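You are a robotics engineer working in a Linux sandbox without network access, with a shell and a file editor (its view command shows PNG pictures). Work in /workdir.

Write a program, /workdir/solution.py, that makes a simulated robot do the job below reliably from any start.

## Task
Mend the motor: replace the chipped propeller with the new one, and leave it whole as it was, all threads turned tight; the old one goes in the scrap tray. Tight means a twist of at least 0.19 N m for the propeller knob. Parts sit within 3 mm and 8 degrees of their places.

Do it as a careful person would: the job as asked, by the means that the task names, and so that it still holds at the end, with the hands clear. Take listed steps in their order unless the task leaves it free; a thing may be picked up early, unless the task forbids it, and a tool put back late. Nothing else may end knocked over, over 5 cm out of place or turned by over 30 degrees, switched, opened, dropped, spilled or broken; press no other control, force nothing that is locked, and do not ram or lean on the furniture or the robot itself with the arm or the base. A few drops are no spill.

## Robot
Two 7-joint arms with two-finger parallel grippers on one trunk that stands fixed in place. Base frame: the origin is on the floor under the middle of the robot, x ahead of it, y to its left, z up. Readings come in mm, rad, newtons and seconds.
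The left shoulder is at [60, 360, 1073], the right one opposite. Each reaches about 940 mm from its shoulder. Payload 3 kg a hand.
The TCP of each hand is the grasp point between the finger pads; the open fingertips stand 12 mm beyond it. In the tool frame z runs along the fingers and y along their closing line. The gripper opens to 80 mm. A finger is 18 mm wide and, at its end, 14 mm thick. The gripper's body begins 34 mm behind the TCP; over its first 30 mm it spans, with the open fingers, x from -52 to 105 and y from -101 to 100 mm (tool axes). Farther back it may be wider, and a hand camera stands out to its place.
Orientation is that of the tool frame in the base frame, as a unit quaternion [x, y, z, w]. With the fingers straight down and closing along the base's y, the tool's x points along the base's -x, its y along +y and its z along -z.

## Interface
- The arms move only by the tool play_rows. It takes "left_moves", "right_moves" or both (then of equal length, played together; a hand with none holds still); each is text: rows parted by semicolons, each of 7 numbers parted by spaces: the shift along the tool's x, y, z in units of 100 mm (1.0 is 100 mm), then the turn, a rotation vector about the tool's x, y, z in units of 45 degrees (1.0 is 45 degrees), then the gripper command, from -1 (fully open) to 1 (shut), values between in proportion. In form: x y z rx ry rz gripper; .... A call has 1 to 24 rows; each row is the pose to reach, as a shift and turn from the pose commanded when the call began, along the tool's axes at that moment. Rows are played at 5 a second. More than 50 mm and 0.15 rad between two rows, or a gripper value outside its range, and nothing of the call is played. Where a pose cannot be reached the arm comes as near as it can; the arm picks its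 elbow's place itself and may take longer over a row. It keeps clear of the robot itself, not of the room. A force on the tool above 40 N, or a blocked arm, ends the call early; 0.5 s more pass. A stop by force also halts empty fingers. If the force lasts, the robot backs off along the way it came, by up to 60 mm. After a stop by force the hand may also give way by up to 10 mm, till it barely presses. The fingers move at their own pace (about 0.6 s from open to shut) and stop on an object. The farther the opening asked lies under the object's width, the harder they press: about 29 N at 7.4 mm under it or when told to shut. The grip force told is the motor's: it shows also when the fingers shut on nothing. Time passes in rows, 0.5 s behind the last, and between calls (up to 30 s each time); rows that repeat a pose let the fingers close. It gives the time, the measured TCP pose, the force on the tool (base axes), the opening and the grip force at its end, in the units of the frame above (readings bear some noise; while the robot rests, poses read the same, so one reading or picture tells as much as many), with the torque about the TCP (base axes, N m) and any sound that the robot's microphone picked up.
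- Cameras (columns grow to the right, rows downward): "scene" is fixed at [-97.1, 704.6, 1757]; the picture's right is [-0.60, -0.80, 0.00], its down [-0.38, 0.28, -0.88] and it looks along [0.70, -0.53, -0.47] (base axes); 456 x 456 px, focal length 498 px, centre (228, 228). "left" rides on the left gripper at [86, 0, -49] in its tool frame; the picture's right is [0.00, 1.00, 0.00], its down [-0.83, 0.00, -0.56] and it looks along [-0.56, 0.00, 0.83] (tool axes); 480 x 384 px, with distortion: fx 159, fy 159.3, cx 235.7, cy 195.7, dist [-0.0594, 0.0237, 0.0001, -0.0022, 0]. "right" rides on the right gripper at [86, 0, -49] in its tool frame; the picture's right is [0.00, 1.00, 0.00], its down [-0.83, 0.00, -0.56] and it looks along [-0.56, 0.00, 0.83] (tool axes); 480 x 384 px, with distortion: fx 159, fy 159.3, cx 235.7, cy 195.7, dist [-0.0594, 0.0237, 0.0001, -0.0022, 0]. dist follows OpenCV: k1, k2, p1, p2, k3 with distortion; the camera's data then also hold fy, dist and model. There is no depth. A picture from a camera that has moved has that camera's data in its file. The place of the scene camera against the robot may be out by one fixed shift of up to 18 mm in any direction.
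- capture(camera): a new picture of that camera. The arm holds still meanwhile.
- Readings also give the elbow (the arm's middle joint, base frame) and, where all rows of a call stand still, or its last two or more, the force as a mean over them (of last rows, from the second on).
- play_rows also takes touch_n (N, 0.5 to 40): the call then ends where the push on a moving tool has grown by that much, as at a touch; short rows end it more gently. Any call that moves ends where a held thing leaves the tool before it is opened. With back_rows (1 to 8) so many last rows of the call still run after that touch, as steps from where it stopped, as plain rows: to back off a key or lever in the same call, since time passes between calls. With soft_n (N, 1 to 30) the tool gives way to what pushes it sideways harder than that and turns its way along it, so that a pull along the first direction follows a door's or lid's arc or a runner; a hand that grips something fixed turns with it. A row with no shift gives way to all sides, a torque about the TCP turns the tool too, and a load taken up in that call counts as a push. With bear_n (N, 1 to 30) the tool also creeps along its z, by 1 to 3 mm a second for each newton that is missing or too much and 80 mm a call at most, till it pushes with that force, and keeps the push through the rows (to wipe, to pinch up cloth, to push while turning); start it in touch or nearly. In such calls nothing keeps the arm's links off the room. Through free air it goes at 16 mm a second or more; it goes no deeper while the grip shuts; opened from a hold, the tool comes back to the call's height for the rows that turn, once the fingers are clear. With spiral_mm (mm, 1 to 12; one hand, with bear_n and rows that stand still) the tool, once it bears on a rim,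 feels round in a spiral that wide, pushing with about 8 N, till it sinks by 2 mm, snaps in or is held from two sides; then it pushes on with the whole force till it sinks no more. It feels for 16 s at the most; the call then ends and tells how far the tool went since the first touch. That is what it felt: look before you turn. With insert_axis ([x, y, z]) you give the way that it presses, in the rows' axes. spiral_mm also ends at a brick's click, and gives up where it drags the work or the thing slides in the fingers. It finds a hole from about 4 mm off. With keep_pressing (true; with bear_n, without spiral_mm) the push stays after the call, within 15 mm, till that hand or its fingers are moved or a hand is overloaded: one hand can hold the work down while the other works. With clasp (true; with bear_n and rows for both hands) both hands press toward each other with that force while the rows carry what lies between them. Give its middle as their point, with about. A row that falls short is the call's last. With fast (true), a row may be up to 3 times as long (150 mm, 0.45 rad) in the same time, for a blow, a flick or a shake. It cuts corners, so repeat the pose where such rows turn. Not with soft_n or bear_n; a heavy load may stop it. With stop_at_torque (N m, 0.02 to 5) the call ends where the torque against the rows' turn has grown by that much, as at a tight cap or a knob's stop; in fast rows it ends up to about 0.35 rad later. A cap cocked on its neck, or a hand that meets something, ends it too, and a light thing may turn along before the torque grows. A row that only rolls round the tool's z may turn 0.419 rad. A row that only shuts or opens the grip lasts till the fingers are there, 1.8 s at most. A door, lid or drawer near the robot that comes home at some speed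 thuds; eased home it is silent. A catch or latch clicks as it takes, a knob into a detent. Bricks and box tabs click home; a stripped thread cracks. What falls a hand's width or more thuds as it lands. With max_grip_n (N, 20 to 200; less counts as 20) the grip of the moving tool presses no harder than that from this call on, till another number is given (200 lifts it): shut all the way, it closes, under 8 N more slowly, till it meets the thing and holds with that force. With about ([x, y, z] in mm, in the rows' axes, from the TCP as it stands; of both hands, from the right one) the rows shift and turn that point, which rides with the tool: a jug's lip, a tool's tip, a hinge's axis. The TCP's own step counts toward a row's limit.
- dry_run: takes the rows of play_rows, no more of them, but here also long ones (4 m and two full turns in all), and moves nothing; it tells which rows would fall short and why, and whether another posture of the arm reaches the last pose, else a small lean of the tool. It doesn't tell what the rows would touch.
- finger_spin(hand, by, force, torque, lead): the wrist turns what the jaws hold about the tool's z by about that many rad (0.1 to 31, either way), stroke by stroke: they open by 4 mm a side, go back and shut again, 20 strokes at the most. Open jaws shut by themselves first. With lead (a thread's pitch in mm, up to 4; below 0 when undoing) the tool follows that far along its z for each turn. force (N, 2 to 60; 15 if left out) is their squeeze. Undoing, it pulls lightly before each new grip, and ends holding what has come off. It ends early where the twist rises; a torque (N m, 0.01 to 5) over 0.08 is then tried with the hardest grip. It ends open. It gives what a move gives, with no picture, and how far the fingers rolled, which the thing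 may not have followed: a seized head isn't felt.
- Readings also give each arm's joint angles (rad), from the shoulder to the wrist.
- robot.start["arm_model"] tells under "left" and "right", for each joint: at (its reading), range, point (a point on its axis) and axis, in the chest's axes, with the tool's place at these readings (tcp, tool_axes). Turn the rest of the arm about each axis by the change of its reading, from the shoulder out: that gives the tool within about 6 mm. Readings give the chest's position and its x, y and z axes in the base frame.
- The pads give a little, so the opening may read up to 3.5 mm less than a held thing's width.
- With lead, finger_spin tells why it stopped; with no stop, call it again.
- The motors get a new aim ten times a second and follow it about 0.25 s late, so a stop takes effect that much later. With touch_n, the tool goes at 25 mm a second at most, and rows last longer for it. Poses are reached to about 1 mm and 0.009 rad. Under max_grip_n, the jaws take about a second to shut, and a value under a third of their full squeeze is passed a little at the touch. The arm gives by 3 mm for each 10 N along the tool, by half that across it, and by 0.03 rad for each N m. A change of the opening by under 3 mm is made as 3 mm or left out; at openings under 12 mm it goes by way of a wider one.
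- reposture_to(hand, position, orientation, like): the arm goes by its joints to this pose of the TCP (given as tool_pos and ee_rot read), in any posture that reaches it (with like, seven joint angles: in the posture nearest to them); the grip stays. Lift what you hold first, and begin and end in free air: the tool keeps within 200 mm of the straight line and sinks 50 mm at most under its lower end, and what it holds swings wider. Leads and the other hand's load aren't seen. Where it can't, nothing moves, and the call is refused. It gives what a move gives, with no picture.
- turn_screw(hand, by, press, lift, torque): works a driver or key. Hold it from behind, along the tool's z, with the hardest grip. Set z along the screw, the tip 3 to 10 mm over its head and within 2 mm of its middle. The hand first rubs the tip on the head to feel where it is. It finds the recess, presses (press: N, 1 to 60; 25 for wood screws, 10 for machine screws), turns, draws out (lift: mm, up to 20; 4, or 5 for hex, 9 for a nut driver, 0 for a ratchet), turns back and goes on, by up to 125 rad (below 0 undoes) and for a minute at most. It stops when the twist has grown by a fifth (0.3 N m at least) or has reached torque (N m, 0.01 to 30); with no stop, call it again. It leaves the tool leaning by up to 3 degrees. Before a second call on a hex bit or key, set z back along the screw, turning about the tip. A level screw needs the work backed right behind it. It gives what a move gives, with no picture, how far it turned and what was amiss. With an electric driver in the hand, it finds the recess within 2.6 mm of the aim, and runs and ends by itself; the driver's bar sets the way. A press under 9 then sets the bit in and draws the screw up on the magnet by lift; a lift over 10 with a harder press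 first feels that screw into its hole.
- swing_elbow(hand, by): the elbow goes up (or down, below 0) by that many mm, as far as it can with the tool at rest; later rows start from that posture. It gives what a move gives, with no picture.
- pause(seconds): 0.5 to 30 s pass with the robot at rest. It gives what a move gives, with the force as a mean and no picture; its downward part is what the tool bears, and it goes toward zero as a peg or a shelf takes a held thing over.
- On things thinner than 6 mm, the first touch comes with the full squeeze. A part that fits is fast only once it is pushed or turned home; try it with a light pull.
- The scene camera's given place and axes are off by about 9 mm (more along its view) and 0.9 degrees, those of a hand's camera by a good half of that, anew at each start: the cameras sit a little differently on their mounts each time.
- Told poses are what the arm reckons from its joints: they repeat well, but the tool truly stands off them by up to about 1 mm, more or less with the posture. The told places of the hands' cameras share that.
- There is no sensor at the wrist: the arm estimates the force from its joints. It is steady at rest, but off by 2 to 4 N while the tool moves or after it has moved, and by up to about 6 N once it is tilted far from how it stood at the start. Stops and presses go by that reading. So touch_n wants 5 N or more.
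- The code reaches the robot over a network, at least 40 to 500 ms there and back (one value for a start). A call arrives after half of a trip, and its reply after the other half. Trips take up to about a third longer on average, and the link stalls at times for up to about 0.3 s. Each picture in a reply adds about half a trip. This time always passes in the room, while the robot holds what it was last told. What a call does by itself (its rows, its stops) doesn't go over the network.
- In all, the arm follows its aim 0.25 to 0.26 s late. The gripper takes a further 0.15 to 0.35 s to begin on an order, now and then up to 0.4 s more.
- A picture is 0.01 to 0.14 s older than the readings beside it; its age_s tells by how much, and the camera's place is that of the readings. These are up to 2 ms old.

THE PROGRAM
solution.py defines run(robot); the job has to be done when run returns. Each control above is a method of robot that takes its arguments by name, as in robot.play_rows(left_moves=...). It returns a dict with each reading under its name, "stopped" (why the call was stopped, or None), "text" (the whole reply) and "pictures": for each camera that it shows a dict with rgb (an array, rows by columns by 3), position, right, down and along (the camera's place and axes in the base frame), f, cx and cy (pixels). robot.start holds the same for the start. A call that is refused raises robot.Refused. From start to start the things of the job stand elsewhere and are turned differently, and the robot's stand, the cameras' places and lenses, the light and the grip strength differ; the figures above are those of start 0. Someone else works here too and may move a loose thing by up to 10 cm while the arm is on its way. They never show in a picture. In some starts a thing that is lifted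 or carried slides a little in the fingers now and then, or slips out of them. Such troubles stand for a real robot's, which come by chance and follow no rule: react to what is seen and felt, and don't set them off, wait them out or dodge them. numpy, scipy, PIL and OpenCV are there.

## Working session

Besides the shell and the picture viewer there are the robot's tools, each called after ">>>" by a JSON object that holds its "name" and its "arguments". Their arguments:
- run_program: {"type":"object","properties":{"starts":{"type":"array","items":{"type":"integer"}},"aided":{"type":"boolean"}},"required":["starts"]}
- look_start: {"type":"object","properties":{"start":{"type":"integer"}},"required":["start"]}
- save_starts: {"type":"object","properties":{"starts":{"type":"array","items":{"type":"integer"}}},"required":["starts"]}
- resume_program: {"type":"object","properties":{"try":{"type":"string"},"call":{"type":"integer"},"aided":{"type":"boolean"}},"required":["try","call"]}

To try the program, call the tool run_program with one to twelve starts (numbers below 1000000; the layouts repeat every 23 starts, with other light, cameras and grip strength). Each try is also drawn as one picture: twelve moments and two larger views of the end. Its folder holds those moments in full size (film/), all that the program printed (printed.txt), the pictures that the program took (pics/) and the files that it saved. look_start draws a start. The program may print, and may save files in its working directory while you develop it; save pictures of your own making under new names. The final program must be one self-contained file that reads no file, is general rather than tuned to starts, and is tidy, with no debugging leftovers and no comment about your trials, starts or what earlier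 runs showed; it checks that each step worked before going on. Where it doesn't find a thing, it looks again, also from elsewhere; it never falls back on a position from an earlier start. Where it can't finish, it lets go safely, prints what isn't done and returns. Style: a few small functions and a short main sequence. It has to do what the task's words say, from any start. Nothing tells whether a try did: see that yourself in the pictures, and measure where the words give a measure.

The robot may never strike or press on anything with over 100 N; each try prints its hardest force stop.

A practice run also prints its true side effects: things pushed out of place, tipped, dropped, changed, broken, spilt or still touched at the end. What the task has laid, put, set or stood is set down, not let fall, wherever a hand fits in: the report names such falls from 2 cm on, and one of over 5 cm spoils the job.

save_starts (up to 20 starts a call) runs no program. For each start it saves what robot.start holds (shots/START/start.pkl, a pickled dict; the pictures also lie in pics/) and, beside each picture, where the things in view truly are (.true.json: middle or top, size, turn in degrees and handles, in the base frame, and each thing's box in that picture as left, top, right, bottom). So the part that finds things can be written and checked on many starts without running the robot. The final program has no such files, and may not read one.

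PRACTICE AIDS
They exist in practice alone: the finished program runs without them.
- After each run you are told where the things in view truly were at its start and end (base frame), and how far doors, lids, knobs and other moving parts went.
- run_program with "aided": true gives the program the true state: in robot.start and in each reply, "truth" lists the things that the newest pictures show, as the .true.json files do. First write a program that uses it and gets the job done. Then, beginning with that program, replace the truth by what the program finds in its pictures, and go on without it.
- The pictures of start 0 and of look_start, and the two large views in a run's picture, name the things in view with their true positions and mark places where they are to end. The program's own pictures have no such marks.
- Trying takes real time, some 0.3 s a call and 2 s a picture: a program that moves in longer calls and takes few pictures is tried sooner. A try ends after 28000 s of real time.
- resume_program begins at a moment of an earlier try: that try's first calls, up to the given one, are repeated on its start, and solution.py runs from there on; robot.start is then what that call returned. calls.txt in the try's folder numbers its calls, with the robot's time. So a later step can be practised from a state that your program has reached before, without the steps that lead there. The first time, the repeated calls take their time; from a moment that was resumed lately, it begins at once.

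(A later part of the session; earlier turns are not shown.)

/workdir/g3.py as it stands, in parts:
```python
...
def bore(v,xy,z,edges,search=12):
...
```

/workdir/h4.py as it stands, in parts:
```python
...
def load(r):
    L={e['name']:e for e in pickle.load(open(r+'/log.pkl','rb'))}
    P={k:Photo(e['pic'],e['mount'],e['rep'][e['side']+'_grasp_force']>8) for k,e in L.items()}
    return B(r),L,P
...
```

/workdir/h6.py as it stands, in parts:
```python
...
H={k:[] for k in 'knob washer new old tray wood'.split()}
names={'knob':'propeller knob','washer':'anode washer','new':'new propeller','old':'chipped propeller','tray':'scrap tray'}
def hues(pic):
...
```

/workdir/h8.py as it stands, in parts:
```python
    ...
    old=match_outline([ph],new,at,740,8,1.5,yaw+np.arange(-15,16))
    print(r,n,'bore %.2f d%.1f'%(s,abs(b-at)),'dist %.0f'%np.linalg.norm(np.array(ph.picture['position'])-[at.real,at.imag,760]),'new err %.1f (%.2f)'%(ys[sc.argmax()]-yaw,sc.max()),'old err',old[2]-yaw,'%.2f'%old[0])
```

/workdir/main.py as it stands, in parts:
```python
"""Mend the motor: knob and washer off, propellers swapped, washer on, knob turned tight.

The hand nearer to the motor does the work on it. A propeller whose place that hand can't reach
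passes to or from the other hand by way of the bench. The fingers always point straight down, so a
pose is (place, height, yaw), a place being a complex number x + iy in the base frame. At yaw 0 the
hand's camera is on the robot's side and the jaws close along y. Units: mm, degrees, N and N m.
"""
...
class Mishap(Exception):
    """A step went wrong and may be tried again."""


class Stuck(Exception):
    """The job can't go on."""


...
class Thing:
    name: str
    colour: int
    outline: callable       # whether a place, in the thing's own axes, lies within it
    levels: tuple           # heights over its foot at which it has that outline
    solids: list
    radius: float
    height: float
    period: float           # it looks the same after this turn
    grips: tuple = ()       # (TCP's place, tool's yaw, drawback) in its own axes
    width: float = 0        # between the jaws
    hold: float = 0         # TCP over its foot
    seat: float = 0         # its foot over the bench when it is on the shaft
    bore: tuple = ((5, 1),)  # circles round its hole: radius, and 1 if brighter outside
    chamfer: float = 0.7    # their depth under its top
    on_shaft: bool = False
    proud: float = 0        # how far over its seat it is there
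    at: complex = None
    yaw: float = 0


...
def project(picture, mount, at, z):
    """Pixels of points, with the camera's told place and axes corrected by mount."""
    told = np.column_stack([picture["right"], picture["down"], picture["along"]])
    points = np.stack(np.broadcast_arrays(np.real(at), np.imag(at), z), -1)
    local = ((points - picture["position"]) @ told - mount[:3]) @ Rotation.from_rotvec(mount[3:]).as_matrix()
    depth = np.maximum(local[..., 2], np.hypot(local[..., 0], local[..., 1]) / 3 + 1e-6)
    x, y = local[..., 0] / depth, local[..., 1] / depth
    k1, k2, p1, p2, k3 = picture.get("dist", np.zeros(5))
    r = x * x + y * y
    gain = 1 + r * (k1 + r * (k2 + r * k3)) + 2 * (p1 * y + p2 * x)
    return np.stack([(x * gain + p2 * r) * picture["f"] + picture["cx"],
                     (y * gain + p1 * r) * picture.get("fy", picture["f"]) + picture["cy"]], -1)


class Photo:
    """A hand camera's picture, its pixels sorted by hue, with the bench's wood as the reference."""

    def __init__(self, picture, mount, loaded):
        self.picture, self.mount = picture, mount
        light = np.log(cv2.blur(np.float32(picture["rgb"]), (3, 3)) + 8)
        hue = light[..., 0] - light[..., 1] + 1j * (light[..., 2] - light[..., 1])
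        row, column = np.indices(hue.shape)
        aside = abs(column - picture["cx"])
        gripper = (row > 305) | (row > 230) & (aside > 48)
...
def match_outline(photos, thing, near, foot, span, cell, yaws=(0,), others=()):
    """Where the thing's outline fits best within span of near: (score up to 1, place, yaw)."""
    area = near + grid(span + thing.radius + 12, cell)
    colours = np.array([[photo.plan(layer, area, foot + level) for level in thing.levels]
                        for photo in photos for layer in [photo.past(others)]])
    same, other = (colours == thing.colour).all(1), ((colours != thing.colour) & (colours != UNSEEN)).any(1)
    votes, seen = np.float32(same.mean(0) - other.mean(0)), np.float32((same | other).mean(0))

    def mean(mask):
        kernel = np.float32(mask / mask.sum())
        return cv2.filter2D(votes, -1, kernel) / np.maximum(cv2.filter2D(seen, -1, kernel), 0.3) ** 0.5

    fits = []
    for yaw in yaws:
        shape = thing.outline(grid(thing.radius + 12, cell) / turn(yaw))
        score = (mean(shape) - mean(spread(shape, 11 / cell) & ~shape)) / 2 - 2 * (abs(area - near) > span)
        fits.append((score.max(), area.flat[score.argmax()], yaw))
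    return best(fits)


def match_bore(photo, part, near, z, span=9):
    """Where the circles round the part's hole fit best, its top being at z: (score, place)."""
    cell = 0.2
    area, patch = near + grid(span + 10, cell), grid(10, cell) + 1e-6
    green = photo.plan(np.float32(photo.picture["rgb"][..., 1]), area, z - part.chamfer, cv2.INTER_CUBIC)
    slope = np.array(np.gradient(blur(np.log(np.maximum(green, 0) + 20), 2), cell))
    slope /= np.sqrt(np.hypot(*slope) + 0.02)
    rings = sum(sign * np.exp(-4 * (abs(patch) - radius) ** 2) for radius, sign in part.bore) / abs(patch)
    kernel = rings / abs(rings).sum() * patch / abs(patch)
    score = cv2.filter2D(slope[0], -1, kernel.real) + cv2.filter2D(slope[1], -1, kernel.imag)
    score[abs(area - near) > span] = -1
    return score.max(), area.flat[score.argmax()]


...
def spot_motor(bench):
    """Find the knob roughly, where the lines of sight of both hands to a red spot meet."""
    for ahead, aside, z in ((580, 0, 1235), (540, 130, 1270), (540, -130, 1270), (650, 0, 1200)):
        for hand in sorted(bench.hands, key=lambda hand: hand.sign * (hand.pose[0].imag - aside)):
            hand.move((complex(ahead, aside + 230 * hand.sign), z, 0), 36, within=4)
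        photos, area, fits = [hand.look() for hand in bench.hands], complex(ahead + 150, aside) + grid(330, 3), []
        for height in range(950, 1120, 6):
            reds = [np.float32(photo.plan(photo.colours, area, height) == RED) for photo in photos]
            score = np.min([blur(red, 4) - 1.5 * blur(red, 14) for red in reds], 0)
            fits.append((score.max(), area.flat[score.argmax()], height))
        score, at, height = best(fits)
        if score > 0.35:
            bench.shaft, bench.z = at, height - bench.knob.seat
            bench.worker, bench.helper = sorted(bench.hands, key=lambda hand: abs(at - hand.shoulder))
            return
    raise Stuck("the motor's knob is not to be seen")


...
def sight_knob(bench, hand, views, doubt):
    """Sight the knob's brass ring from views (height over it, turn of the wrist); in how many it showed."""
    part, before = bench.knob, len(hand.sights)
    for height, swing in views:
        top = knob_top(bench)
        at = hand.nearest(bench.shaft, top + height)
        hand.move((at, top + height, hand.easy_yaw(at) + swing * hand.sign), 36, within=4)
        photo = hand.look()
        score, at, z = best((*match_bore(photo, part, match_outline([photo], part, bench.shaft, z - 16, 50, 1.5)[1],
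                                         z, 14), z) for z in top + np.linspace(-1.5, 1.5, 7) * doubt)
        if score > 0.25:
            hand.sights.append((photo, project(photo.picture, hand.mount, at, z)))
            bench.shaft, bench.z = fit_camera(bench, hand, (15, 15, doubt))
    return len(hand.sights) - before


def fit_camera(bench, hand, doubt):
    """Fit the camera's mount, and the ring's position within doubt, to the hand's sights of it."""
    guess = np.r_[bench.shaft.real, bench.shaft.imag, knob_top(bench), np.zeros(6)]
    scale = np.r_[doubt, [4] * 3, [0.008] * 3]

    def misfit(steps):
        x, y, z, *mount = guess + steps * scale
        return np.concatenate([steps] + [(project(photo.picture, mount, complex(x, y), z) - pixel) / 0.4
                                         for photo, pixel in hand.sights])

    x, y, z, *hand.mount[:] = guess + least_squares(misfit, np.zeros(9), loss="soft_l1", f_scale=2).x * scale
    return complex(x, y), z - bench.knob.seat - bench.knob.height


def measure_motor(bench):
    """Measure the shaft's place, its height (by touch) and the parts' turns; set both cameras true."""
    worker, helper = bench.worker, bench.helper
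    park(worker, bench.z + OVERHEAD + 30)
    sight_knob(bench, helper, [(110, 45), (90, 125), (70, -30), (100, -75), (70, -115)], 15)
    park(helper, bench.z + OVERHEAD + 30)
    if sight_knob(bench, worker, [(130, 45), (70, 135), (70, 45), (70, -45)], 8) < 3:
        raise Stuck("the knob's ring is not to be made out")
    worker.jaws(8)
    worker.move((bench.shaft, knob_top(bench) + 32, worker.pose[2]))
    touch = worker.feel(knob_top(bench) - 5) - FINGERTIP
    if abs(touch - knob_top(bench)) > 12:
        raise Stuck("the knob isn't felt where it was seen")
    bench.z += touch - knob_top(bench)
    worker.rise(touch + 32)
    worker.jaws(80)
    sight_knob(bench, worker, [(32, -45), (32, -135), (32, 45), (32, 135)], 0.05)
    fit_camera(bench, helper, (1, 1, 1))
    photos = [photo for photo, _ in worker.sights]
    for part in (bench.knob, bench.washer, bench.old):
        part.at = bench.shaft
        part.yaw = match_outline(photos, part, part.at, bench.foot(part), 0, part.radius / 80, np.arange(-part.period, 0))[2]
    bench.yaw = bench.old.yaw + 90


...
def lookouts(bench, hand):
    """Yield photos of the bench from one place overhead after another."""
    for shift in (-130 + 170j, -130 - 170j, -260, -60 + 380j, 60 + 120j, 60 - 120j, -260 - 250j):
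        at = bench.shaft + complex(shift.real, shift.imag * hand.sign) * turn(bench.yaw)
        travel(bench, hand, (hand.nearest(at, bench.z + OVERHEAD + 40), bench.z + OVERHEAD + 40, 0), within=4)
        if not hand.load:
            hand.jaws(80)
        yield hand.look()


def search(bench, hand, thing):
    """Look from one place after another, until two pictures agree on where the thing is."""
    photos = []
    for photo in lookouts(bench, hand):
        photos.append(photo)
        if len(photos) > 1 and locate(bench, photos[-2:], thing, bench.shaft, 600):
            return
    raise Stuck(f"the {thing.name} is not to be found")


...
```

```bash
cd /workdir && cat > p1.py <<'E'
"""Mend the motor: knob and washer off, propellers swapped, washer on, knob turned tight.

The hand nearer to the motor does the work on it. A propeller whose place that hand can't reach
passes to or from the other hand by way of the bench. A place is a complex number x + iy in the
base frame. Units: mm, degrees, N and N m.
"""
from dataclasses import dataclass, replace
from typing import NamedTuple

import cv2
import numpy as np
from scipy.optimize import least_squares
from scipy.spatial.transform import Rotation

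SHAFT_TIP = 287      # over the bench
OVERHEAD = 340       # height over the bench at which a loaded hand clears everything
FINGERTIP = 12       # beyond the TCP
STIFFNESS = 1.7      # of the arm, N/mm
TWIST = 0.35         # tightening twist: the 0.19 asked, and room for the reading's error
WOOD, GREY, GREEN, RED, UNSEEN = range(5)
HUES = np.array([0.16 - 0.31j, -0.04j, -0.3 - 0.36j, 0.6 - 0.16j])  # log(R/G) + i log(B/G)


class Mishap(Exception):
    """A step went wrong and may be tried again."""


class Stuck(Exception):
    """The job can't go on."""


# ---------------------------------------------------------------- shapes

class Pose(NamedTuple):
    """At yaw 0 a hand's camera is on the robot's side and its jaws close along y. At pitch 0 the
    fingers point straight down; more pitch raises the camera's side."""
    at: complex
    z: float
    yaw: float = 0
    pitch: float = 0

    def but(self, **changes):
        return self._replace(**changes)

    def up(self, by):
        return self.but(z=self.z + by)

    def off(self, other):
        return max(abs(a - b) for a, b in zip(self, other))

    def axes(self):
        return Rotation.from_euler("yz", [180 + self.pitch, self.yaw], degrees=True)


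def turn(degrees):
    return np.exp(1j * np.radians(degrees))


def grid(half, cell):
    ticks = np.arange(-round(half / cell), round(half / cell) + 1) * cell
    return ticks[:, None] + 1j * ticks


def line(start, end, step):
    """Poses from start (left out) to end, no more than step and 7.5 degrees apart."""
    way = Pose(*(b - a for a, b in zip(start, end)))
    count = int(max(np.hypot(abs(way.at), way.z) / step, np.hypot(way.yaw, way.pitch) / 7.5)) + 1
    return [Pose(*(a + w * i / count for a, w in zip(start, way))) for i in range(1, count)] + [end]


def placed(solids, at, z, yaw):
    """Solids are upright cylinders (place, radius, foot, top); this shifts and turns them."""
    return [(at + p * turn(yaw), r, z + foot, z + top) for p, r, foot, top in solids]


MOTOR = ([(0, 45, 0, 222), (0, 22, 222, 292), (310 * turn(-65), 36, 0, 112), (530 * turn(-65), 80, 0, 210)]
         + [(50 * turn(a), 38, 0, 62) for a in range(45, 360, 90)]                              # block
         + [(64 * turn(a), 44, 0, 20) for a in range(45, 360, 90)]                              # its foot
         + [(d * turn(115), 10, foot, 196) for d, foot in ((55, 85), (75, 115), (93, 145))]     # fin
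         + [(d * turn(-65), 20, 105, 145) for d in range(60, 480, 25)])                         # tube

# The gripper and the right arm's wrist, as balls (place, height, radius) about the TCP.
GRIPPER = ([(1j * y, z, 32 - abs(y) / 14) for y in np.linspace(-81, 81, 7) for z in (62 - abs(y) / 12, 76)]
           + [(1j * y, z, 13) for y in (-46, 46) for z in (0, 20)]
           + [(-86, 58, 30), (-50, 80, 28), (30, 60, 24), (58, 128, 34)]
           + [(0, z, 50) for z in (125, 165, 207, 250)])
WRIST = [(-88, 207, 56), (-88 + 76j, 207, 56), (-160 + 65j, 250, 55), (-240 + 20j, 300, 62)]


@dataclass(eq=False)
class Thing:
    name: str
    colour: int
    outline: callable       # whether a place, in the thing's own axes, lies within it
    levels: tuple           # heights over its foot at which it has that outline
    solids: list
    radius: float
    height: float
    period: float           # it looks the same after this turn
    grips: tuple = ()       # (TCP's place, tool's yaw, drawback) in its own axes
    width: float = 0        # between the jaws
    hold: float = 0         # TCP over its foot
    seat: float = 0         # its foot over the bench when it is on the shaft
    bore: tuple = ((5, 1),)  # circles round its hole: radius, and weight (above 0 if brighter outside)
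    chamfer: float = 0.7    # their depth under its top
    at: complex = None
    yaw: float = 0
    on_shaft: bool = False
    proud: float = 0        # how far over its seat it is there
    upset: bool = False     # on its edge or upside down, after a fall
    on_edge: bool = False

    @property
    def small(self):
        return self.radius < 50

    def shape(self, on_edge):
        if not on_edge:
            return self
        return replace(self, outline=lambda p: (abs(p.real) < self.height / 2) & (abs(p.imag) < 0.8 * self.radius),
                       levels=(8, 22), period=180, grips=[(0, 0, 0), (0, 180, 0)])


def propeller(name):
    def outline(p):
        q = p * np.where(p.real < 0, -1, 1) * turn(4) - 61
        return (abs(p) < 28) | (np.hypot(q.real / 40, q.imag / 29) < 1)
    solids = [(0, 28, 0, 40)] + [(d * turn(-4), 31, 6, 35) for d in (-70, -52, 52, 70)]
    grips = [(0, side + skew, abs(skew) / 5) for side in (0, 180) for skew in (0, -30, 30)]
    return Thing(name, GREY, outline, (22,), solids, 102, 40, 180, grips, 54, 35, 223)


def knob():
    grips = [(3 * turn(lobe), lobe + side, 0) for lobe in (0, 120, 240) for side in (-90, 90)]
    return Thing("knob", RED, lambda p: abs(p) < 18 + 3 * np.cos(3 * np.angle(p)), (2, 14), [(0, 21, 0, 16)],
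                 21, 16, 120, grips, 35.5, 13.5, 274, ((4.6, 1), (7.7, -1)), 0)


def washer():
    grips = [(0, yaw, 0) for yaw in range(0, 360, 30)]
    return Thing("washer", GREY, lambda p: abs(p) < 16, (1, 9), [(0, 16, 0, 10)], 16, 10, 1, grips, 30.7, 13.5, 263)


def tray():
    rim = ([complex(x, y) for x in range(-126, 127, 18) for y in (-66, 66)]
           + [complex(x, y) for x in (-126, 126) for y in range(-48, 49, 16)])
    return Thing("scrap tray", GREEN, lambda p: (abs(p.real) < 129) & (abs(p.imag) < 69), (2, 26),
                 [(p, 6, 0, 28) for p in rim], 148, 28, 180)


def card():
    """The instruction card, which leans back; its outline is a strip along its lower edge."""
    posts = [(complex(x, y), 20, 0, 1.4 * x + 40) for x in range(0, 161, 32) for y in range(-192, 193, 32)]
    return Thing("card", GREY, lambda p: (abs(p.real) < 20) & (abs(p.imag) < 210), (0,), posts, 212, 265, 360)


# ---------------------------------------------------------------- seeing

def project(picture, mount, at, z):
    """Pixels of points, with the camera's told place and axes corrected by mount."""
    told = np.column_stack([picture["right"], picture["down"], picture["along"]])
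    points = np.stack(np.broadcast_arrays(np.real(at), np.imag(at), z), -1)
    local = ((points - picture["position"]) @ told - mount[:3]) @ Rotation.from_rotvec(mount[3:]).as_matrix()
    depth = np.maximum(local[..., 2], np.hypot(local[..., 0], local[..., 1]) / 3 + 1e-6)
    x, y = local[..., 0] / depth, local[..., 1] / depth
    k1, k2, p1, p2, k3 = picture.get("dist", np.zeros(5))
    r = x * x + y * y
    gain = 1 + r * (k1 + r * (k2 + r * k3)) + 2 * (p1 * y + p2 * x)
    return np.stack([(x * gain + p2 * r) * picture["f"] + picture["cx"],
                     (y * gain + p1 * r) * picture.get("fy", picture["f"]) + picture["cy"]], -1)


class Photo:
    """A hand camera's picture, its pixels sorted by hue, with the bench's wood as the reference."""

    def __init__(self, picture, mount, blade_in_view):
        self.picture, self.mount = picture, mount
        light = np.log(cv2.blur(np.float32(picture["rgb"]), (3, 3)) + 8)
        hue = light[..., 0] - light[..., 1] + 1j * (light[..., 2] - light[..., 1])
        row, column = np.indices(hue.shape)
        aside = abs(column - picture["cx"])
        gripper = (row > 305) | (row > 230) & (aside > 48)
        for window in (0.13, 0.1, 0.08):
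            wood = (abs(hue - HUES[WOOD]) < window) & ~gripper
            if wood.mean() > 0.02:
                hue += HUES[WOOD] - hue[wood].mean()
        self.colours = np.uint8(abs(hue[..., None] - HUES).argmin(-1))
        self.colours[gripper | blade_in_view & (aside < 100) & (self.colours == GREY)] = UNSEEN
        self.bare = np.uint8((abs(hue - HUES[WOOD]) < 0.13) & ~gripper)

    def past(self, solids):
        """The colours, with the grey that these solids account for counted as unseen."""
        colours = self.colours.copy()
        for at, radius, foot, top in solids:
            rims = project(self.picture, self.mount, at + radius * turn(np.arange(0, 360, 30)), [[foot], [top]])
            cv2.fillConvexPoly(colours, cv2.convexHull(np.int32(rims.reshape(-1, 2))), UNSEEN)
        return np.where(self.colours == GREY, colours, self.colours)

    def plan(self, layer, area, z, smooth=cv2.INTER_NEAREST):
        """A layer of the picture, laid out over an area of places at the height z."""
        pixels = np.float32(project(self.picture, self.mount, area, z))
        return cv2.remap(layer, pixels, None, smooth, borderValue=UNSEEN)


def blur(layer, cells):
    return cv2.GaussianBlur(layer, (0, 0), cells)


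def best(fits):
    return max(fits, key=lambda fit: fit[0])


def match_outline(photos, thing, near, foot, span, cell, yaws=(0,), others=()):
    """Where the thing's outline fits best within span of near: (score up to 1, place, yaw)."""
    area = near + grid(span + thing.radius + 12, cell)
    colours = np.array([[photo.plan(layer, area, foot + level) for level in thing.levels]
                        for photo in photos for layer in [photo.past(others)]])
    same, other = (colours == thing.colour).all(1), ((colours != thing.colour) & (colours != UNSEEN)).any(1)
    votes, seen = np.float32(same.mean(0) - other.mean(0)), np.float32((same | other).mean(0))

    def mean(mask):
        kernel = np.float32(mask / mask.sum())
        return cv2.filter2D(votes, -1, kernel) / np.maximum(cv2.filter2D(seen, -1, kernel), 0.3) ** 0.5

    fits = []
    for yaw in yaws:
        inside = thing.outline(grid(thing.radius + 12, cell) / turn(yaw))
        around = ~inside & (cv2.distanceTransform(np.uint8(~inside), cv2.DIST_L2, 5) <= 11 / cell)
        score = (mean(inside) - mean(around)) / 2 - 2 * (abs(area - near) > span)
        fits.append((score.max(), area.flat[score.argmax()], yaw))
    return best(fits)


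def match_bore(photo, part, near, z, span=9):
    """Where the circles round the part's hole fit best, its top being at z: (score, place)."""
    cell = 0.2
    area, patch = near + grid(span + 10, cell), grid(10, cell) + 1e-6
    green = photo.plan(np.float32(photo.picture["rgb"][..., 1]), area, z - part.chamfer, cv2.INTER_CUBIC)
    slope = np.array(np.gradient(blur(np.log(np.maximum(green, 0) + 20), 2), cell))
    slope /= np.sqrt(np.hypot(*slope) + 0.02)
    rings = sum(weight * np.exp(-4 * (abs(patch) - radius) ** 2) for radius, weight in part.bore) / abs(patch)
    kernel = rings / abs(rings).sum() * patch / abs(patch)
    score = cv2.filter2D(slope[0], -1, kernel.real) + cv2.filter2D(slope[1], -1, kernel.imag)
    score[abs(area - near) > span] = -1
    return score.max(), area.flat[score.argmax()]


def match_blades(photos, at, foot, yaw):
    """A propeller's exact yaw, near the one given, from the edges of its twisted blades."""
    yaws, rim, score = yaw + np.arange(-12, 12, 0.25), turn(np.arange(-125, 126, 5)), 0
    for photo in photos:
        grey = blur(np.float32(photo.colours == GREY) + np.float32(photo.colours == UNSEEN) / 2, 1)
        for margin in (-2, 2):
            edge = 63 - 3.7j + (36.6 + margin) * (1 - 0.19j) * rim.real + 1j * (28 + margin) * rim.imag
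            for side in (-1, 1):
                area, z = at + side * edge * turn(yaws[:, None]), foot + 23.6 + 17 * np.angle(edge)
                score -= margin * np.minimum(photo.plan(grey, area, z, cv2.INTER_LINEAR), 1).mean(1)
    return yaws[score.argmax()]


E
cat > p2.py <<'E'
# ---------------------------------------------------------------- moving

class Hand:
    def __init__(self, robot, side):
        self.robot, self.side, self.reply = robot, side, robot.start
        self.sign = 1 if side == "left" else -1
        self.shoulder = complex(*robot.start["arm_model"][side]["point"][0][:2])
        self.opening = 80
        self.aim = self.axes = None     # as commanded: the rows count from here
        self.aim_as_read()
        self.mount = np.zeros(6)        # how the camera sits off its told place and axes
        self.sights = []                # (photo, pixel of the knob's middle), to work that out from
        self.load = None
        self.offset, self.twist = 0, 0  # the load's place and yaw in the hand

    def read(self, name):
        return self.reply[f"{self.side}_{name}"]

    @property
    def pose(self):
        x, y, z = self.read("tool_pos")
        yaw, pitch, _ = (Rotation.from_quat(self.read("ee_rot")) * Pose(0, 0).axes()).as_euler("ZYX", degrees=True)
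        return Pose(complex(x, y), z, self.unwrap(yaw, complex(x, y)), 5 * round(pitch / 5))

    def aim_as_read(self, sag=0):
        self.aim, self.axes = self.pose.up(-sag), Rotation.from_quat(self.read("ee_rot"))

    def bearing(self, at):
        return np.degrees(np.angle(at - self.shoulder))

    def easy_yaw(self, at):
        """The middle of the wrist's range, which spans a good 150 degrees either way."""
        return self.bearing(at) - 45 * self.sign

    def unwrap(self, yaw, at):
        return (yaw - self.easy_yaw(at) + 180) % 360 - 180 + self.easy_yaw(at)

    def yaws(self, at, first, period):
        """Those of the yaws first + k * period that the wrist allows, the nearest first."""
        yaws, now = self.unwrap(first + np.arange(0, 360, period), at), self.aim.yaw
        return sorted(yaws[abs(yaws - self.easy_yaw(at)) < 145], key=lambda yaw: abs(yaw - now))

    def reaches(self, pose, spare=0):
        """Whether the wrist, 207 mm behind the TCP and 88 mm off the tool's axis, is within the arm's length."""
        level = (self.shoulder - pose.at) / turn(pose.yaw)
        side = complex(level.real, self.reply["chest position"][2] - pose.z) * turn(pose.pitch)
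        return np.hypot(np.hypot(side.real, level.imag) - 88, side.imag - 207) < 712 - spare

    def nearest(self, pose):
        while not self.reaches(pose):
            pose = pose.but(at=pose.at - 2 * turn(self.bearing(pose.at)))
        return pose

    def balls(self, pose):
        """Places, heights and radii of balls that stand for the wrist, the gripper and the load."""
        swing = turn(self.bearing(pose.at) - pose.yaw)
        p, z, r = np.array([(complex(p.real, -self.sign * p.imag) * swing, z, r) for p, z, r in WRIST] + GRIPPER).T
        side = (p.real + 1j * z) / turn(pose.pitch)
        balls = np.array([side.real + 1j * p.imag, side.imag, r])
        if self.load:
            p, r, foot, top = np.array(placed(self.load.solids, self.offset, -self.load.hold, self.twist)).T
            balls = np.c_[balls, [p, (foot + top) / 2, r]]
        return pose.at + balls[0] * turn(pose.yaw), pose.z + balls[1], balls[2]

    def holds(self, part):
        return -4 < self.read("width") - part.width < 6 and self.read("grasp_force") > 8

    def play(self, rows, **options):
        """Play rows (shift in mm, turn in degrees, in the tool's axes); whether they were cut short."""
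        text = "; ".join(" ".join(f"{value:.5f}" for value in (*np.divide(row[:3], 100), *np.divide(row[3:], 45),
                                                               1 - self.opening / 40)) for row in rows)
        self.reply = self.robot.play_rows(**{f"{self.side}_moves": text}, **options)
        cut_short = bool(self.reply["stopped"]) or "out of reach" in self.reply["text"]
        if cut_short or "spiral_mm" in options:
            self.aim_as_read()
        elif "about" in options:
            self.aim_as_read(self.read("force")[2] / STIFFNESS * ("bear_n" in options))
        if self.load and not self.holds(self.load):
            part, self.load = self.load, None
            raise Mishap(f"the {part.name} slipped out of the fingers")
        return cut_short

    def push(self, goal, step, **options):
        """Aim along a line to a pose, which a thing may keep the tool from; whether it was cut short."""
        poses = line(self.aim, goal, step)
        for first in range(0, len(poses), 22):
            batch, start, back = poses[first:first + 22], self.aim, self.axes.inv()
            rows = [(*back.apply([(pose.at - start.at).real, (pose.at - start.at).imag, pose.z - start.z]),
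                     *(back * pose.axes()).as_rotvec(degrees=True)) for pose in [start] + batch]
            self.aim, self.axes = batch[-1], batch[-1].axes()
            if self.play(rows if np.linalg.norm(rows[0]) > 1 else rows[1:], **options):
                return True
        return False

    def move(self, goal, step=18, within=1.5):
        """Go through free air to a pose, and make sure of being there."""
        for _ in range(4):
            self.push(goal, step)
            if self.reply["stopped"]:
                raise Mishap(f"the {self.side} hand was {self.reply['stopped']}")
            if self.pose.off(goal) < within:
                return
            self.aim_as_read()
        if self.pose.off(goal) > 4:
            raise Mishap(f"the {self.side} hand fell short")

    def rise(self, z, step=18):
        if self.pose.z < z - 2:
            self.move(self.nearest(self.aim.but(z=z)), step, within=3)

    def feel(self, z, force=7):
        """Go down towards z until something bears the hand; the height at which it stands."""
        for _ in range(4):
            before = self.pose.z
            stopped = self.push(self.aim.but(z=z), 3.5, touch_n=force)
            if not stopped or not z + 2 < self.pose.z < before - 1:
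                break
        height = self.pose.z
        if height > self.aim.z + 2:
            self.push(self.aim.but(z=height), 5)
        return height

    def anchored(self):
        """Whether the load resists a light pull."""
        z = self.pose.z
        self.push(self.aim.but(z=z + 8), 2)
        risen = self.pose.z - z
        self.push(self.aim.but(z=z), 2)
        return risen < 2.5

    def jaws(self, opening):
        if opening != self.opening:
            self.opening = opening
            self.play([np.zeros(6)] * 2)

    def grasp(self, part):
        self.jaws(0)
        if not self.holds(part):
            raise Mishap(f"the fingers missed the {part.name}")
        pose = self.pose
        self.load, self.offset, self.twist = part, (part.at - pose.at) / turn(pose.yaw), part.yaw - pose.yaw

    def release(self):
        """Open the jaws a little, note where the load stays, and draw the fingers up off it."""
        part, pose, self.load = self.load, self.pose, None
        part.at, part.yaw = pose.at + self.offset * turn(pose.yaw), pose.yaw + self.twist
        self.jaws(part.width + 16)
        self.rise(pose.z + 40, 10)

    def roll(self, degrees, rows, **options):
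        """Turn the load clockwise about its own axis; why that stopped, if it did."""
        self.play([(0, 0, 0, 0, 0, degrees * i / rows) for i in range(1, rows + 1)],
                  about=[float(-self.offset.real), float(self.offset.imag), 0], **options)
        return self.reply["stopped"] or ""

    def spin(self, turns, **options):
        """Turn the knob on its 1 mm thread, stroke by stroke; why that stopped, if it did."""
        self.reply = self.robot.finger_spin(hand=self.side, by=2 * np.pi * turns, force=30,
                                            lead=float(np.sign(turns)), **options)
        self.aim_as_read()
        self.load, self.opening = None, 0 if self.read("grasp_force") > 8 else min(self.read("width"), 80)
        return self.reply["stopped"] or ""

    def look(self):
        picture = self.robot.capture(camera=self.side)["pictures"][self.side]
        return Photo(picture, self.mount, self.load is not None and not self.load.small)


# ---------------------------------------------------------------- the work place

class Bench:
    """The hands, and what is known of the bench and the things on it."""

    def __init__(self, robot):
        self.hands = self.worker, self.helper = Hand(robot, "left"), Hand(robot, "right")
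        self.knob, self.washer, self.tray, self.card = knob(), washer(), tray(), card()
        self.old, self.new = propeller("chipped propeller"), propeller("new propeller")
        self.loose = [self.tray, self.new, self.old, self.knob, self.washer]
        self.z = self.shaft = self.yaw = None   # the top's height, the motor's place and turn
        self.lobe = None                        # the knob's yaw at first
        self.area = self.room = None            # places on the top, and the bare wood round each

    def foot(self, thing):
        return self.z + (thing.seat + thing.proud) * thing.on_shaft

    def solids(self, but):
        """All that stands on the bench, but for one thing."""
        solids = placed(MOTOR, self.shaft, self.z, self.yaw)
        for thing in [self.card] + self.loose:
            if thing.at is not None and thing not in (but, self.worker.load, self.helper.load):
                solids += placed(thing.solids, thing.at, self.foot(thing), thing.yaw)
        return solids

    def clearance(self, hand, poses, rise=0, but=None):
        """For each pose, the gap between all else and the hand with its load, swept up by rise."""
        at, z, radius = np.array([hand.balls(pose) for pose in poses]).transpose(1, 0, 2)[..., None]
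        place, girth, foot, top = np.array(self.solids(but)).T
        aside, over = abs(at - place) - girth.real, np.maximum(z.real - top.real, foot.real - z.real - rise)
        gaps = np.hypot(np.maximum(aside, 0), np.maximum(over, 0)) - radius.real
        return np.minimum(gaps.min((1, 2)), (z - radius).real[:, :len(WRIST)].min((1, 2)) - self.z)


def way_up(bench, hand, pose, height):
    """The clearest way from a pose to a height over the bench: aside if need be, then up."""
    ways = []
    for shift in [0] + [far * turn(angle) for far in (30, 70) for angle in range(0, 360, 45)]:
        low = hand.nearest(pose.but(at=pose.at + shift))
        high = hand.nearest(low.but(z=max(pose.z, bench.z + height)))
        gaps = np.minimum(bench.clearance(hand, line(pose, low, 15) + line(low, high, 20)), 20)
        ways.append((gaps.min() + gaps.mean() - abs(shift) / 10, [low, high]))
        if gaps.min() == 20:
            break
    return best(ways)[1]


def travel(bench, hand, goal, within=1.5):
    """Go to a pose by the lowest way that is clear; only near its ends may it be cramped."""
    for height in (0, 110, OVERHEAD):
        way = way_up(bench, hand, hand.aim, height) + way_up(bench, hand, goal, height)[::-1] + [goal]
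        gaps = bench.clearance(hand, sum((line(a, b, 15) for a, b in zip([hand.aim] + way, way)), [hand.aim]))
        ramp = np.arange(len(gaps)) - 5
        if all(gaps > np.minimum(gaps[0] + ramp, gaps[-1] + ramp[::-1]).clip(max=20)):
            break
    for via in way:
        rising = via.z > hand.aim.z and abs(via.at - hand.aim.at) < 20
        step = 36 if rising or min(via.z, hand.aim.z) > bench.z + OVERHEAD - 5 else 18
        if via.off(hand.aim) > 0.3:
            hand.move(via, step, within if via == goal else 4)


def park(hand, z):
    """Take a hand up to z and out of the other's way."""
    at = hand.shoulder + 330 + 190j * hand.sign
    if abs(hand.pose.at - at) > 20:
        hand.rise(z)
        hand.move(Pose(at, z + 90), 36, within=4)


def stand_back(bench, hand):
    if hand.pose.z < bench.z + OVERHEAD:
        travel(bench, hand, way_up(bench, hand, hand.aim, OVERHEAD)[1], within=4)
    park(hand, bench.z + OVERHEAD)


E
cat > p3.py <<'E'
# ---------------------------------------------------------------- finding things

def spot_motor(bench):
    """Find the knob roughly, where the lines of sight of both hands to a red spot meet."""
    for ahead, aside, z in ((580, 0, 1235), (540, 130, 1270), (540, -130, 1270), (650, 0, 1200)):
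        for hand in sorted(bench.hands, key=lambda hand: hand.sign * (hand.pose.at.imag - aside)):
            hand.move(Pose(complex(ahead, aside + 230 * hand.sign), z), 36, within=4)
        photos, area, fits = [hand.look() for hand in bench.hands], complex(ahead + 150, aside) + grid(330, 3), []
        for height in range(950, 1120, 6):
            reds = [np.float32(photo.plan(photo.colours, area, height) == RED) for photo in photos]
            score = np.min([blur(red, 4) - 1.5 * blur(red, 14) for red in reds], 0)
            fits.append((score.max(), area.flat[score.argmax()], height))
        score, at, height = best(fits)
        if score > 0.35:
            bench.shaft, bench.z = at, height - bench.knob.seat
            bench.worker, bench.helper = sorted(bench.hands, key=lambda hand: abs(at - hand.shoulder))
            return
    raise Stuck("the motor's knob is not to be seen")


def knob_top(bench):
    return bench.z + bench.knob.seat + bench.knob.height


def sight_knob(bench, hand, views, doubt):
    """Sight the knob's brass ring from views (height over it, turn of the wrist); in how many it showed."""
    part, before = bench.knob, len(hand.sights)
    for height, swing in views:
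        top = knob_top(bench)
        hand.move(hand.nearest(Pose(bench.shaft, top + height, hand.easy_yaw(bench.shaft) + swing * hand.sign)),
                  36, within=4)
        photo = hand.look()
        score, at, z = best((*match_bore(photo, part, match_outline([photo], part, bench.shaft, z - 16, 50, 1.5)[1],
                                         z, 14), z) for z in top + np.linspace(-1.5, 1.5, 7) * doubt)
        if score > 0.25:
            hand.sights.append((photo, project(photo.picture, hand.mount, at, z)))
            bench.shaft, bench.z = fit_camera(bench, hand, (15, 15, doubt))
    return len(hand.sights) - before


def fit_camera(bench, hand, doubt):
    """Fit the camera's mount, and the ring's position within doubt, to the hand's sights of it."""
    guess = np.r_[bench.shaft.real, bench.shaft.imag, knob_top(bench), np.zeros(6)]
    scale = np.r_[doubt, [4] * 3, [0.008] * 3]

    def misfit(steps):
        x, y, z, *mount = guess + steps * scale
        return np.concatenate([steps] + [(project(photo.picture, mount, complex(x, y), z) - pixel) / 0.4
                                         for photo, pixel in hand.sights])

    x, y, z, *hand.mount[:] = guess + least_squares(misfit, np.zeros(9), loss="soft_l1", f_scale=2).x * scale
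    return complex(x, y), z - bench.knob.seat - bench.knob.height


def measure_shaft(bench):
    """Measure the shaft's place, and its height by touch; on the way, set both cameras true."""
    worker, helper = bench.worker, bench.helper
    park(worker, bench.z + OVERHEAD + 30)
    sight_knob(bench, helper, [(110, 45), (90, 125), (70, -30), (100, -75), (70, -115)], 15)
    park(helper, bench.z + OVERHEAD + 30)
    if sight_knob(bench, worker, [(130, 45), (70, 135), (70, 45), (70, -45)], 8) < 3:
        raise Stuck("the knob's ring is not to be made out")
    worker.jaws(8)
    worker.move(worker.aim.but(at=bench.shaft, z=knob_top(bench) + 32))
    touch = worker.feel(knob_top(bench) - 5) - FINGERTIP
    if abs(touch - knob_top(bench)) > 12:
        raise Stuck("the knob isn't felt where it was seen")
    bench.z += touch - knob_top(bench)
    worker.rise(touch + 32)
    worker.jaws(80)
    sight_knob(bench, worker, [(32, -45), (32, -135), (32, 45), (32, 135)], 0.05)
    fit_camera(bench, helper, (1, 1, 1))


def locate(bench, photos, thing, near, span):
    """Look for a thing on the bench within span of near, and note how it lies; whether it is there."""
    others, fits = bench.solids(thing), []
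    for on_edge in (False, True) if thing.small and len(photos) > 1 else (thing.on_edge,):
        shape = thing.shape(on_edge)
        step = shape.period / 12
        _, at, yaw = match_outline(photos, shape, near, bench.z, span, 2.5 if thing.small else 5,
                                   np.arange(0, shape.period, step), others)
        fits.append((*match_outline(photos, shape, at, bench.z, 8, thing.radius / 70,
                                    yaw + np.linspace(-step, step, 21), others), on_edge))
    score, at, yaw, on_edge = best(fits)
    if score < (0.55 if thing.colour == GREY and len(photos) > 1 else 0.35):
        return False
    thing.at, thing.yaw, thing.on_edge, thing.upset = at, yaw, on_edge, on_edge
    return True


def inspect(bench, hand, part):
    """Look at a part on the bench from close by, and note its exact pose; whether it is there."""
    hand.jaws(80)
    photo = hand.look()
    if not locate(bench, [photo], part, part.at, 130):
        return False
    if part.on_edge or abs(part.at - hand.pose.at) > 25:
        return True
    score, at = match_bore(photo, part, part.at, bench.z + part.height)
    if part is bench.knob:
        part.upset = match_bore(photo, replace(part, bore=part.bore[1:]), at, bench.z + part.height, 1)[0] < 0.3
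    if score > 0.2:
        part.at = at
    if not part.small:
        part.yaw = match_blades([photo], part.at, bench.z, part.yaw)
    return score > 0.2 or part.upset


def lookouts(bench, hand):
    """Yield photos of the bench from one place overhead after another."""
    for shift in (-130 + 170j, -130 - 170j, -260, -60 + 380j, 60 + 120j, 60 - 120j, -260 - 250j):
        at = bench.shaft + complex(shift.real, shift.imag * hand.sign) * turn(bench.yaw)
        travel(bench, hand, hand.nearest(Pose(at, bench.z + OVERHEAD + 40)), within=4)
        if not hand.load:
            hand.jaws(80)
        yield hand.look()


def map_bench(bench, photos):
    """Note the room on the bench's bare wood, and where the card stands behind the motor."""
    bench.area = bench.shaft + grid(600, 5)[60:190] * turn(bench.yaw)
    wood = np.array([cv2.medianBlur(photo.plan(photo.bare, bench.area, bench.z), 3) == 1 for photo in photos])
    wood = wood.any(0) & (wood.all(0).mean(1, keepdims=True) > 0.25)
    bench.room = 5 * cv2.distanceTransform(np.pad(np.uint8(wood), 1), cv2.DIST_L2, 5)[1:-1, 1:-1]
    _, bench.card.at, bench.card.yaw = match_outline(
        photos, bench.card, bench.shaft + (170 + 260j) * turn(bench.yaw), bench.z, 140, 5,
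        bench.yaw + np.arange(-30, 31, 3), bench.solids(bench.card))


def survey(bench, hand, *wanted):
    """See the bench afresh from overhead, and look on from elsewhere for the things wanted."""
    views = lookouts(bench, hand)
    photos = [next(views), next(views)]
    map_bench(bench, photos)
    for thing in bench.loose:
        if not thing.on_shaft and thing not in wanted:
            any(locate(bench, photos, thing, thing.at, span) for span in (0, 130))
    for thing in wanted:
        while not locate(bench, photos[-2:], thing, bench.shaft, 600):
            photos.append(next(views, None))
            if photos[-1] is None:
                raise Stuck(f"the {thing.name} is not to be found")


E
cat > p4.py <<'E'
# ---------------------------------------------------------------- taking and setting down

def best_grip(bench, hand, part, at, yaw, pitches=(0, -15, 15, 30, 45)):
    """The hand's best grip on the part if it lay so: (merit, pose), or no pose if none has room.

    A plumb grip is best, except on an upset part, which is taken leaning so as to be tipped over."""
    grips, wish = [], -25 if part.upset else 0
    for pitch in (0,) if part.on_shaft else {wish, *pitches}:
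        for offset, twist, drawback in part.shape(part.on_edge).grips:
            for tool_yaw in hand.yaws(at, yaw + twist, 360):
                pose = Pose(at + offset * turn(yaw) + pitch / 9 * turn(tool_yaw),
                            bench.foot(part) + part.hold + 4 * bool(pitch), tool_yaw, pitch)
                if hand.reaches(pose):
                    cost = drawback + abs(tool_yaw - hand.aim.yaw) / 60 + 2.5 * abs(pitch - wish) ** 0.5
                    grips.append((cost, pose))
    gaps = bench.clearance(hand, [pose for _, pose in grips], 40, but=part) if grips else []
    return best([(-100, None)] + [(min(gap, 20) - cost, pose) for gap, (cost, pose) in zip(gaps, grips)
                                  if gap > -4 or part.on_shaft])


def straddle(bench, hand, part):
    """Bring the open fingers down round a part; whether they stand plumb and at their full depth."""
    for _ in range(5):
        grip = best_grip(bench, hand, part, part.at, part.yaw)[1]
        if not grip:
            raise Mishap(f"the {hand.side} hand can't get at the {part.name}")
        if part.on_shaft or abs(part.at - part.inspected) < 8:
            break
        travel(bench, hand, grip.up(40))
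        part.inspected = part.at
        if not inspect(bench, hand, part):
            part.inspected = np.inf
            survey(bench, hand, part)
    else:
        raise Mishap(f"the {part.name} isn't where it was seen")
E
echo
```

```text
(no output)
```

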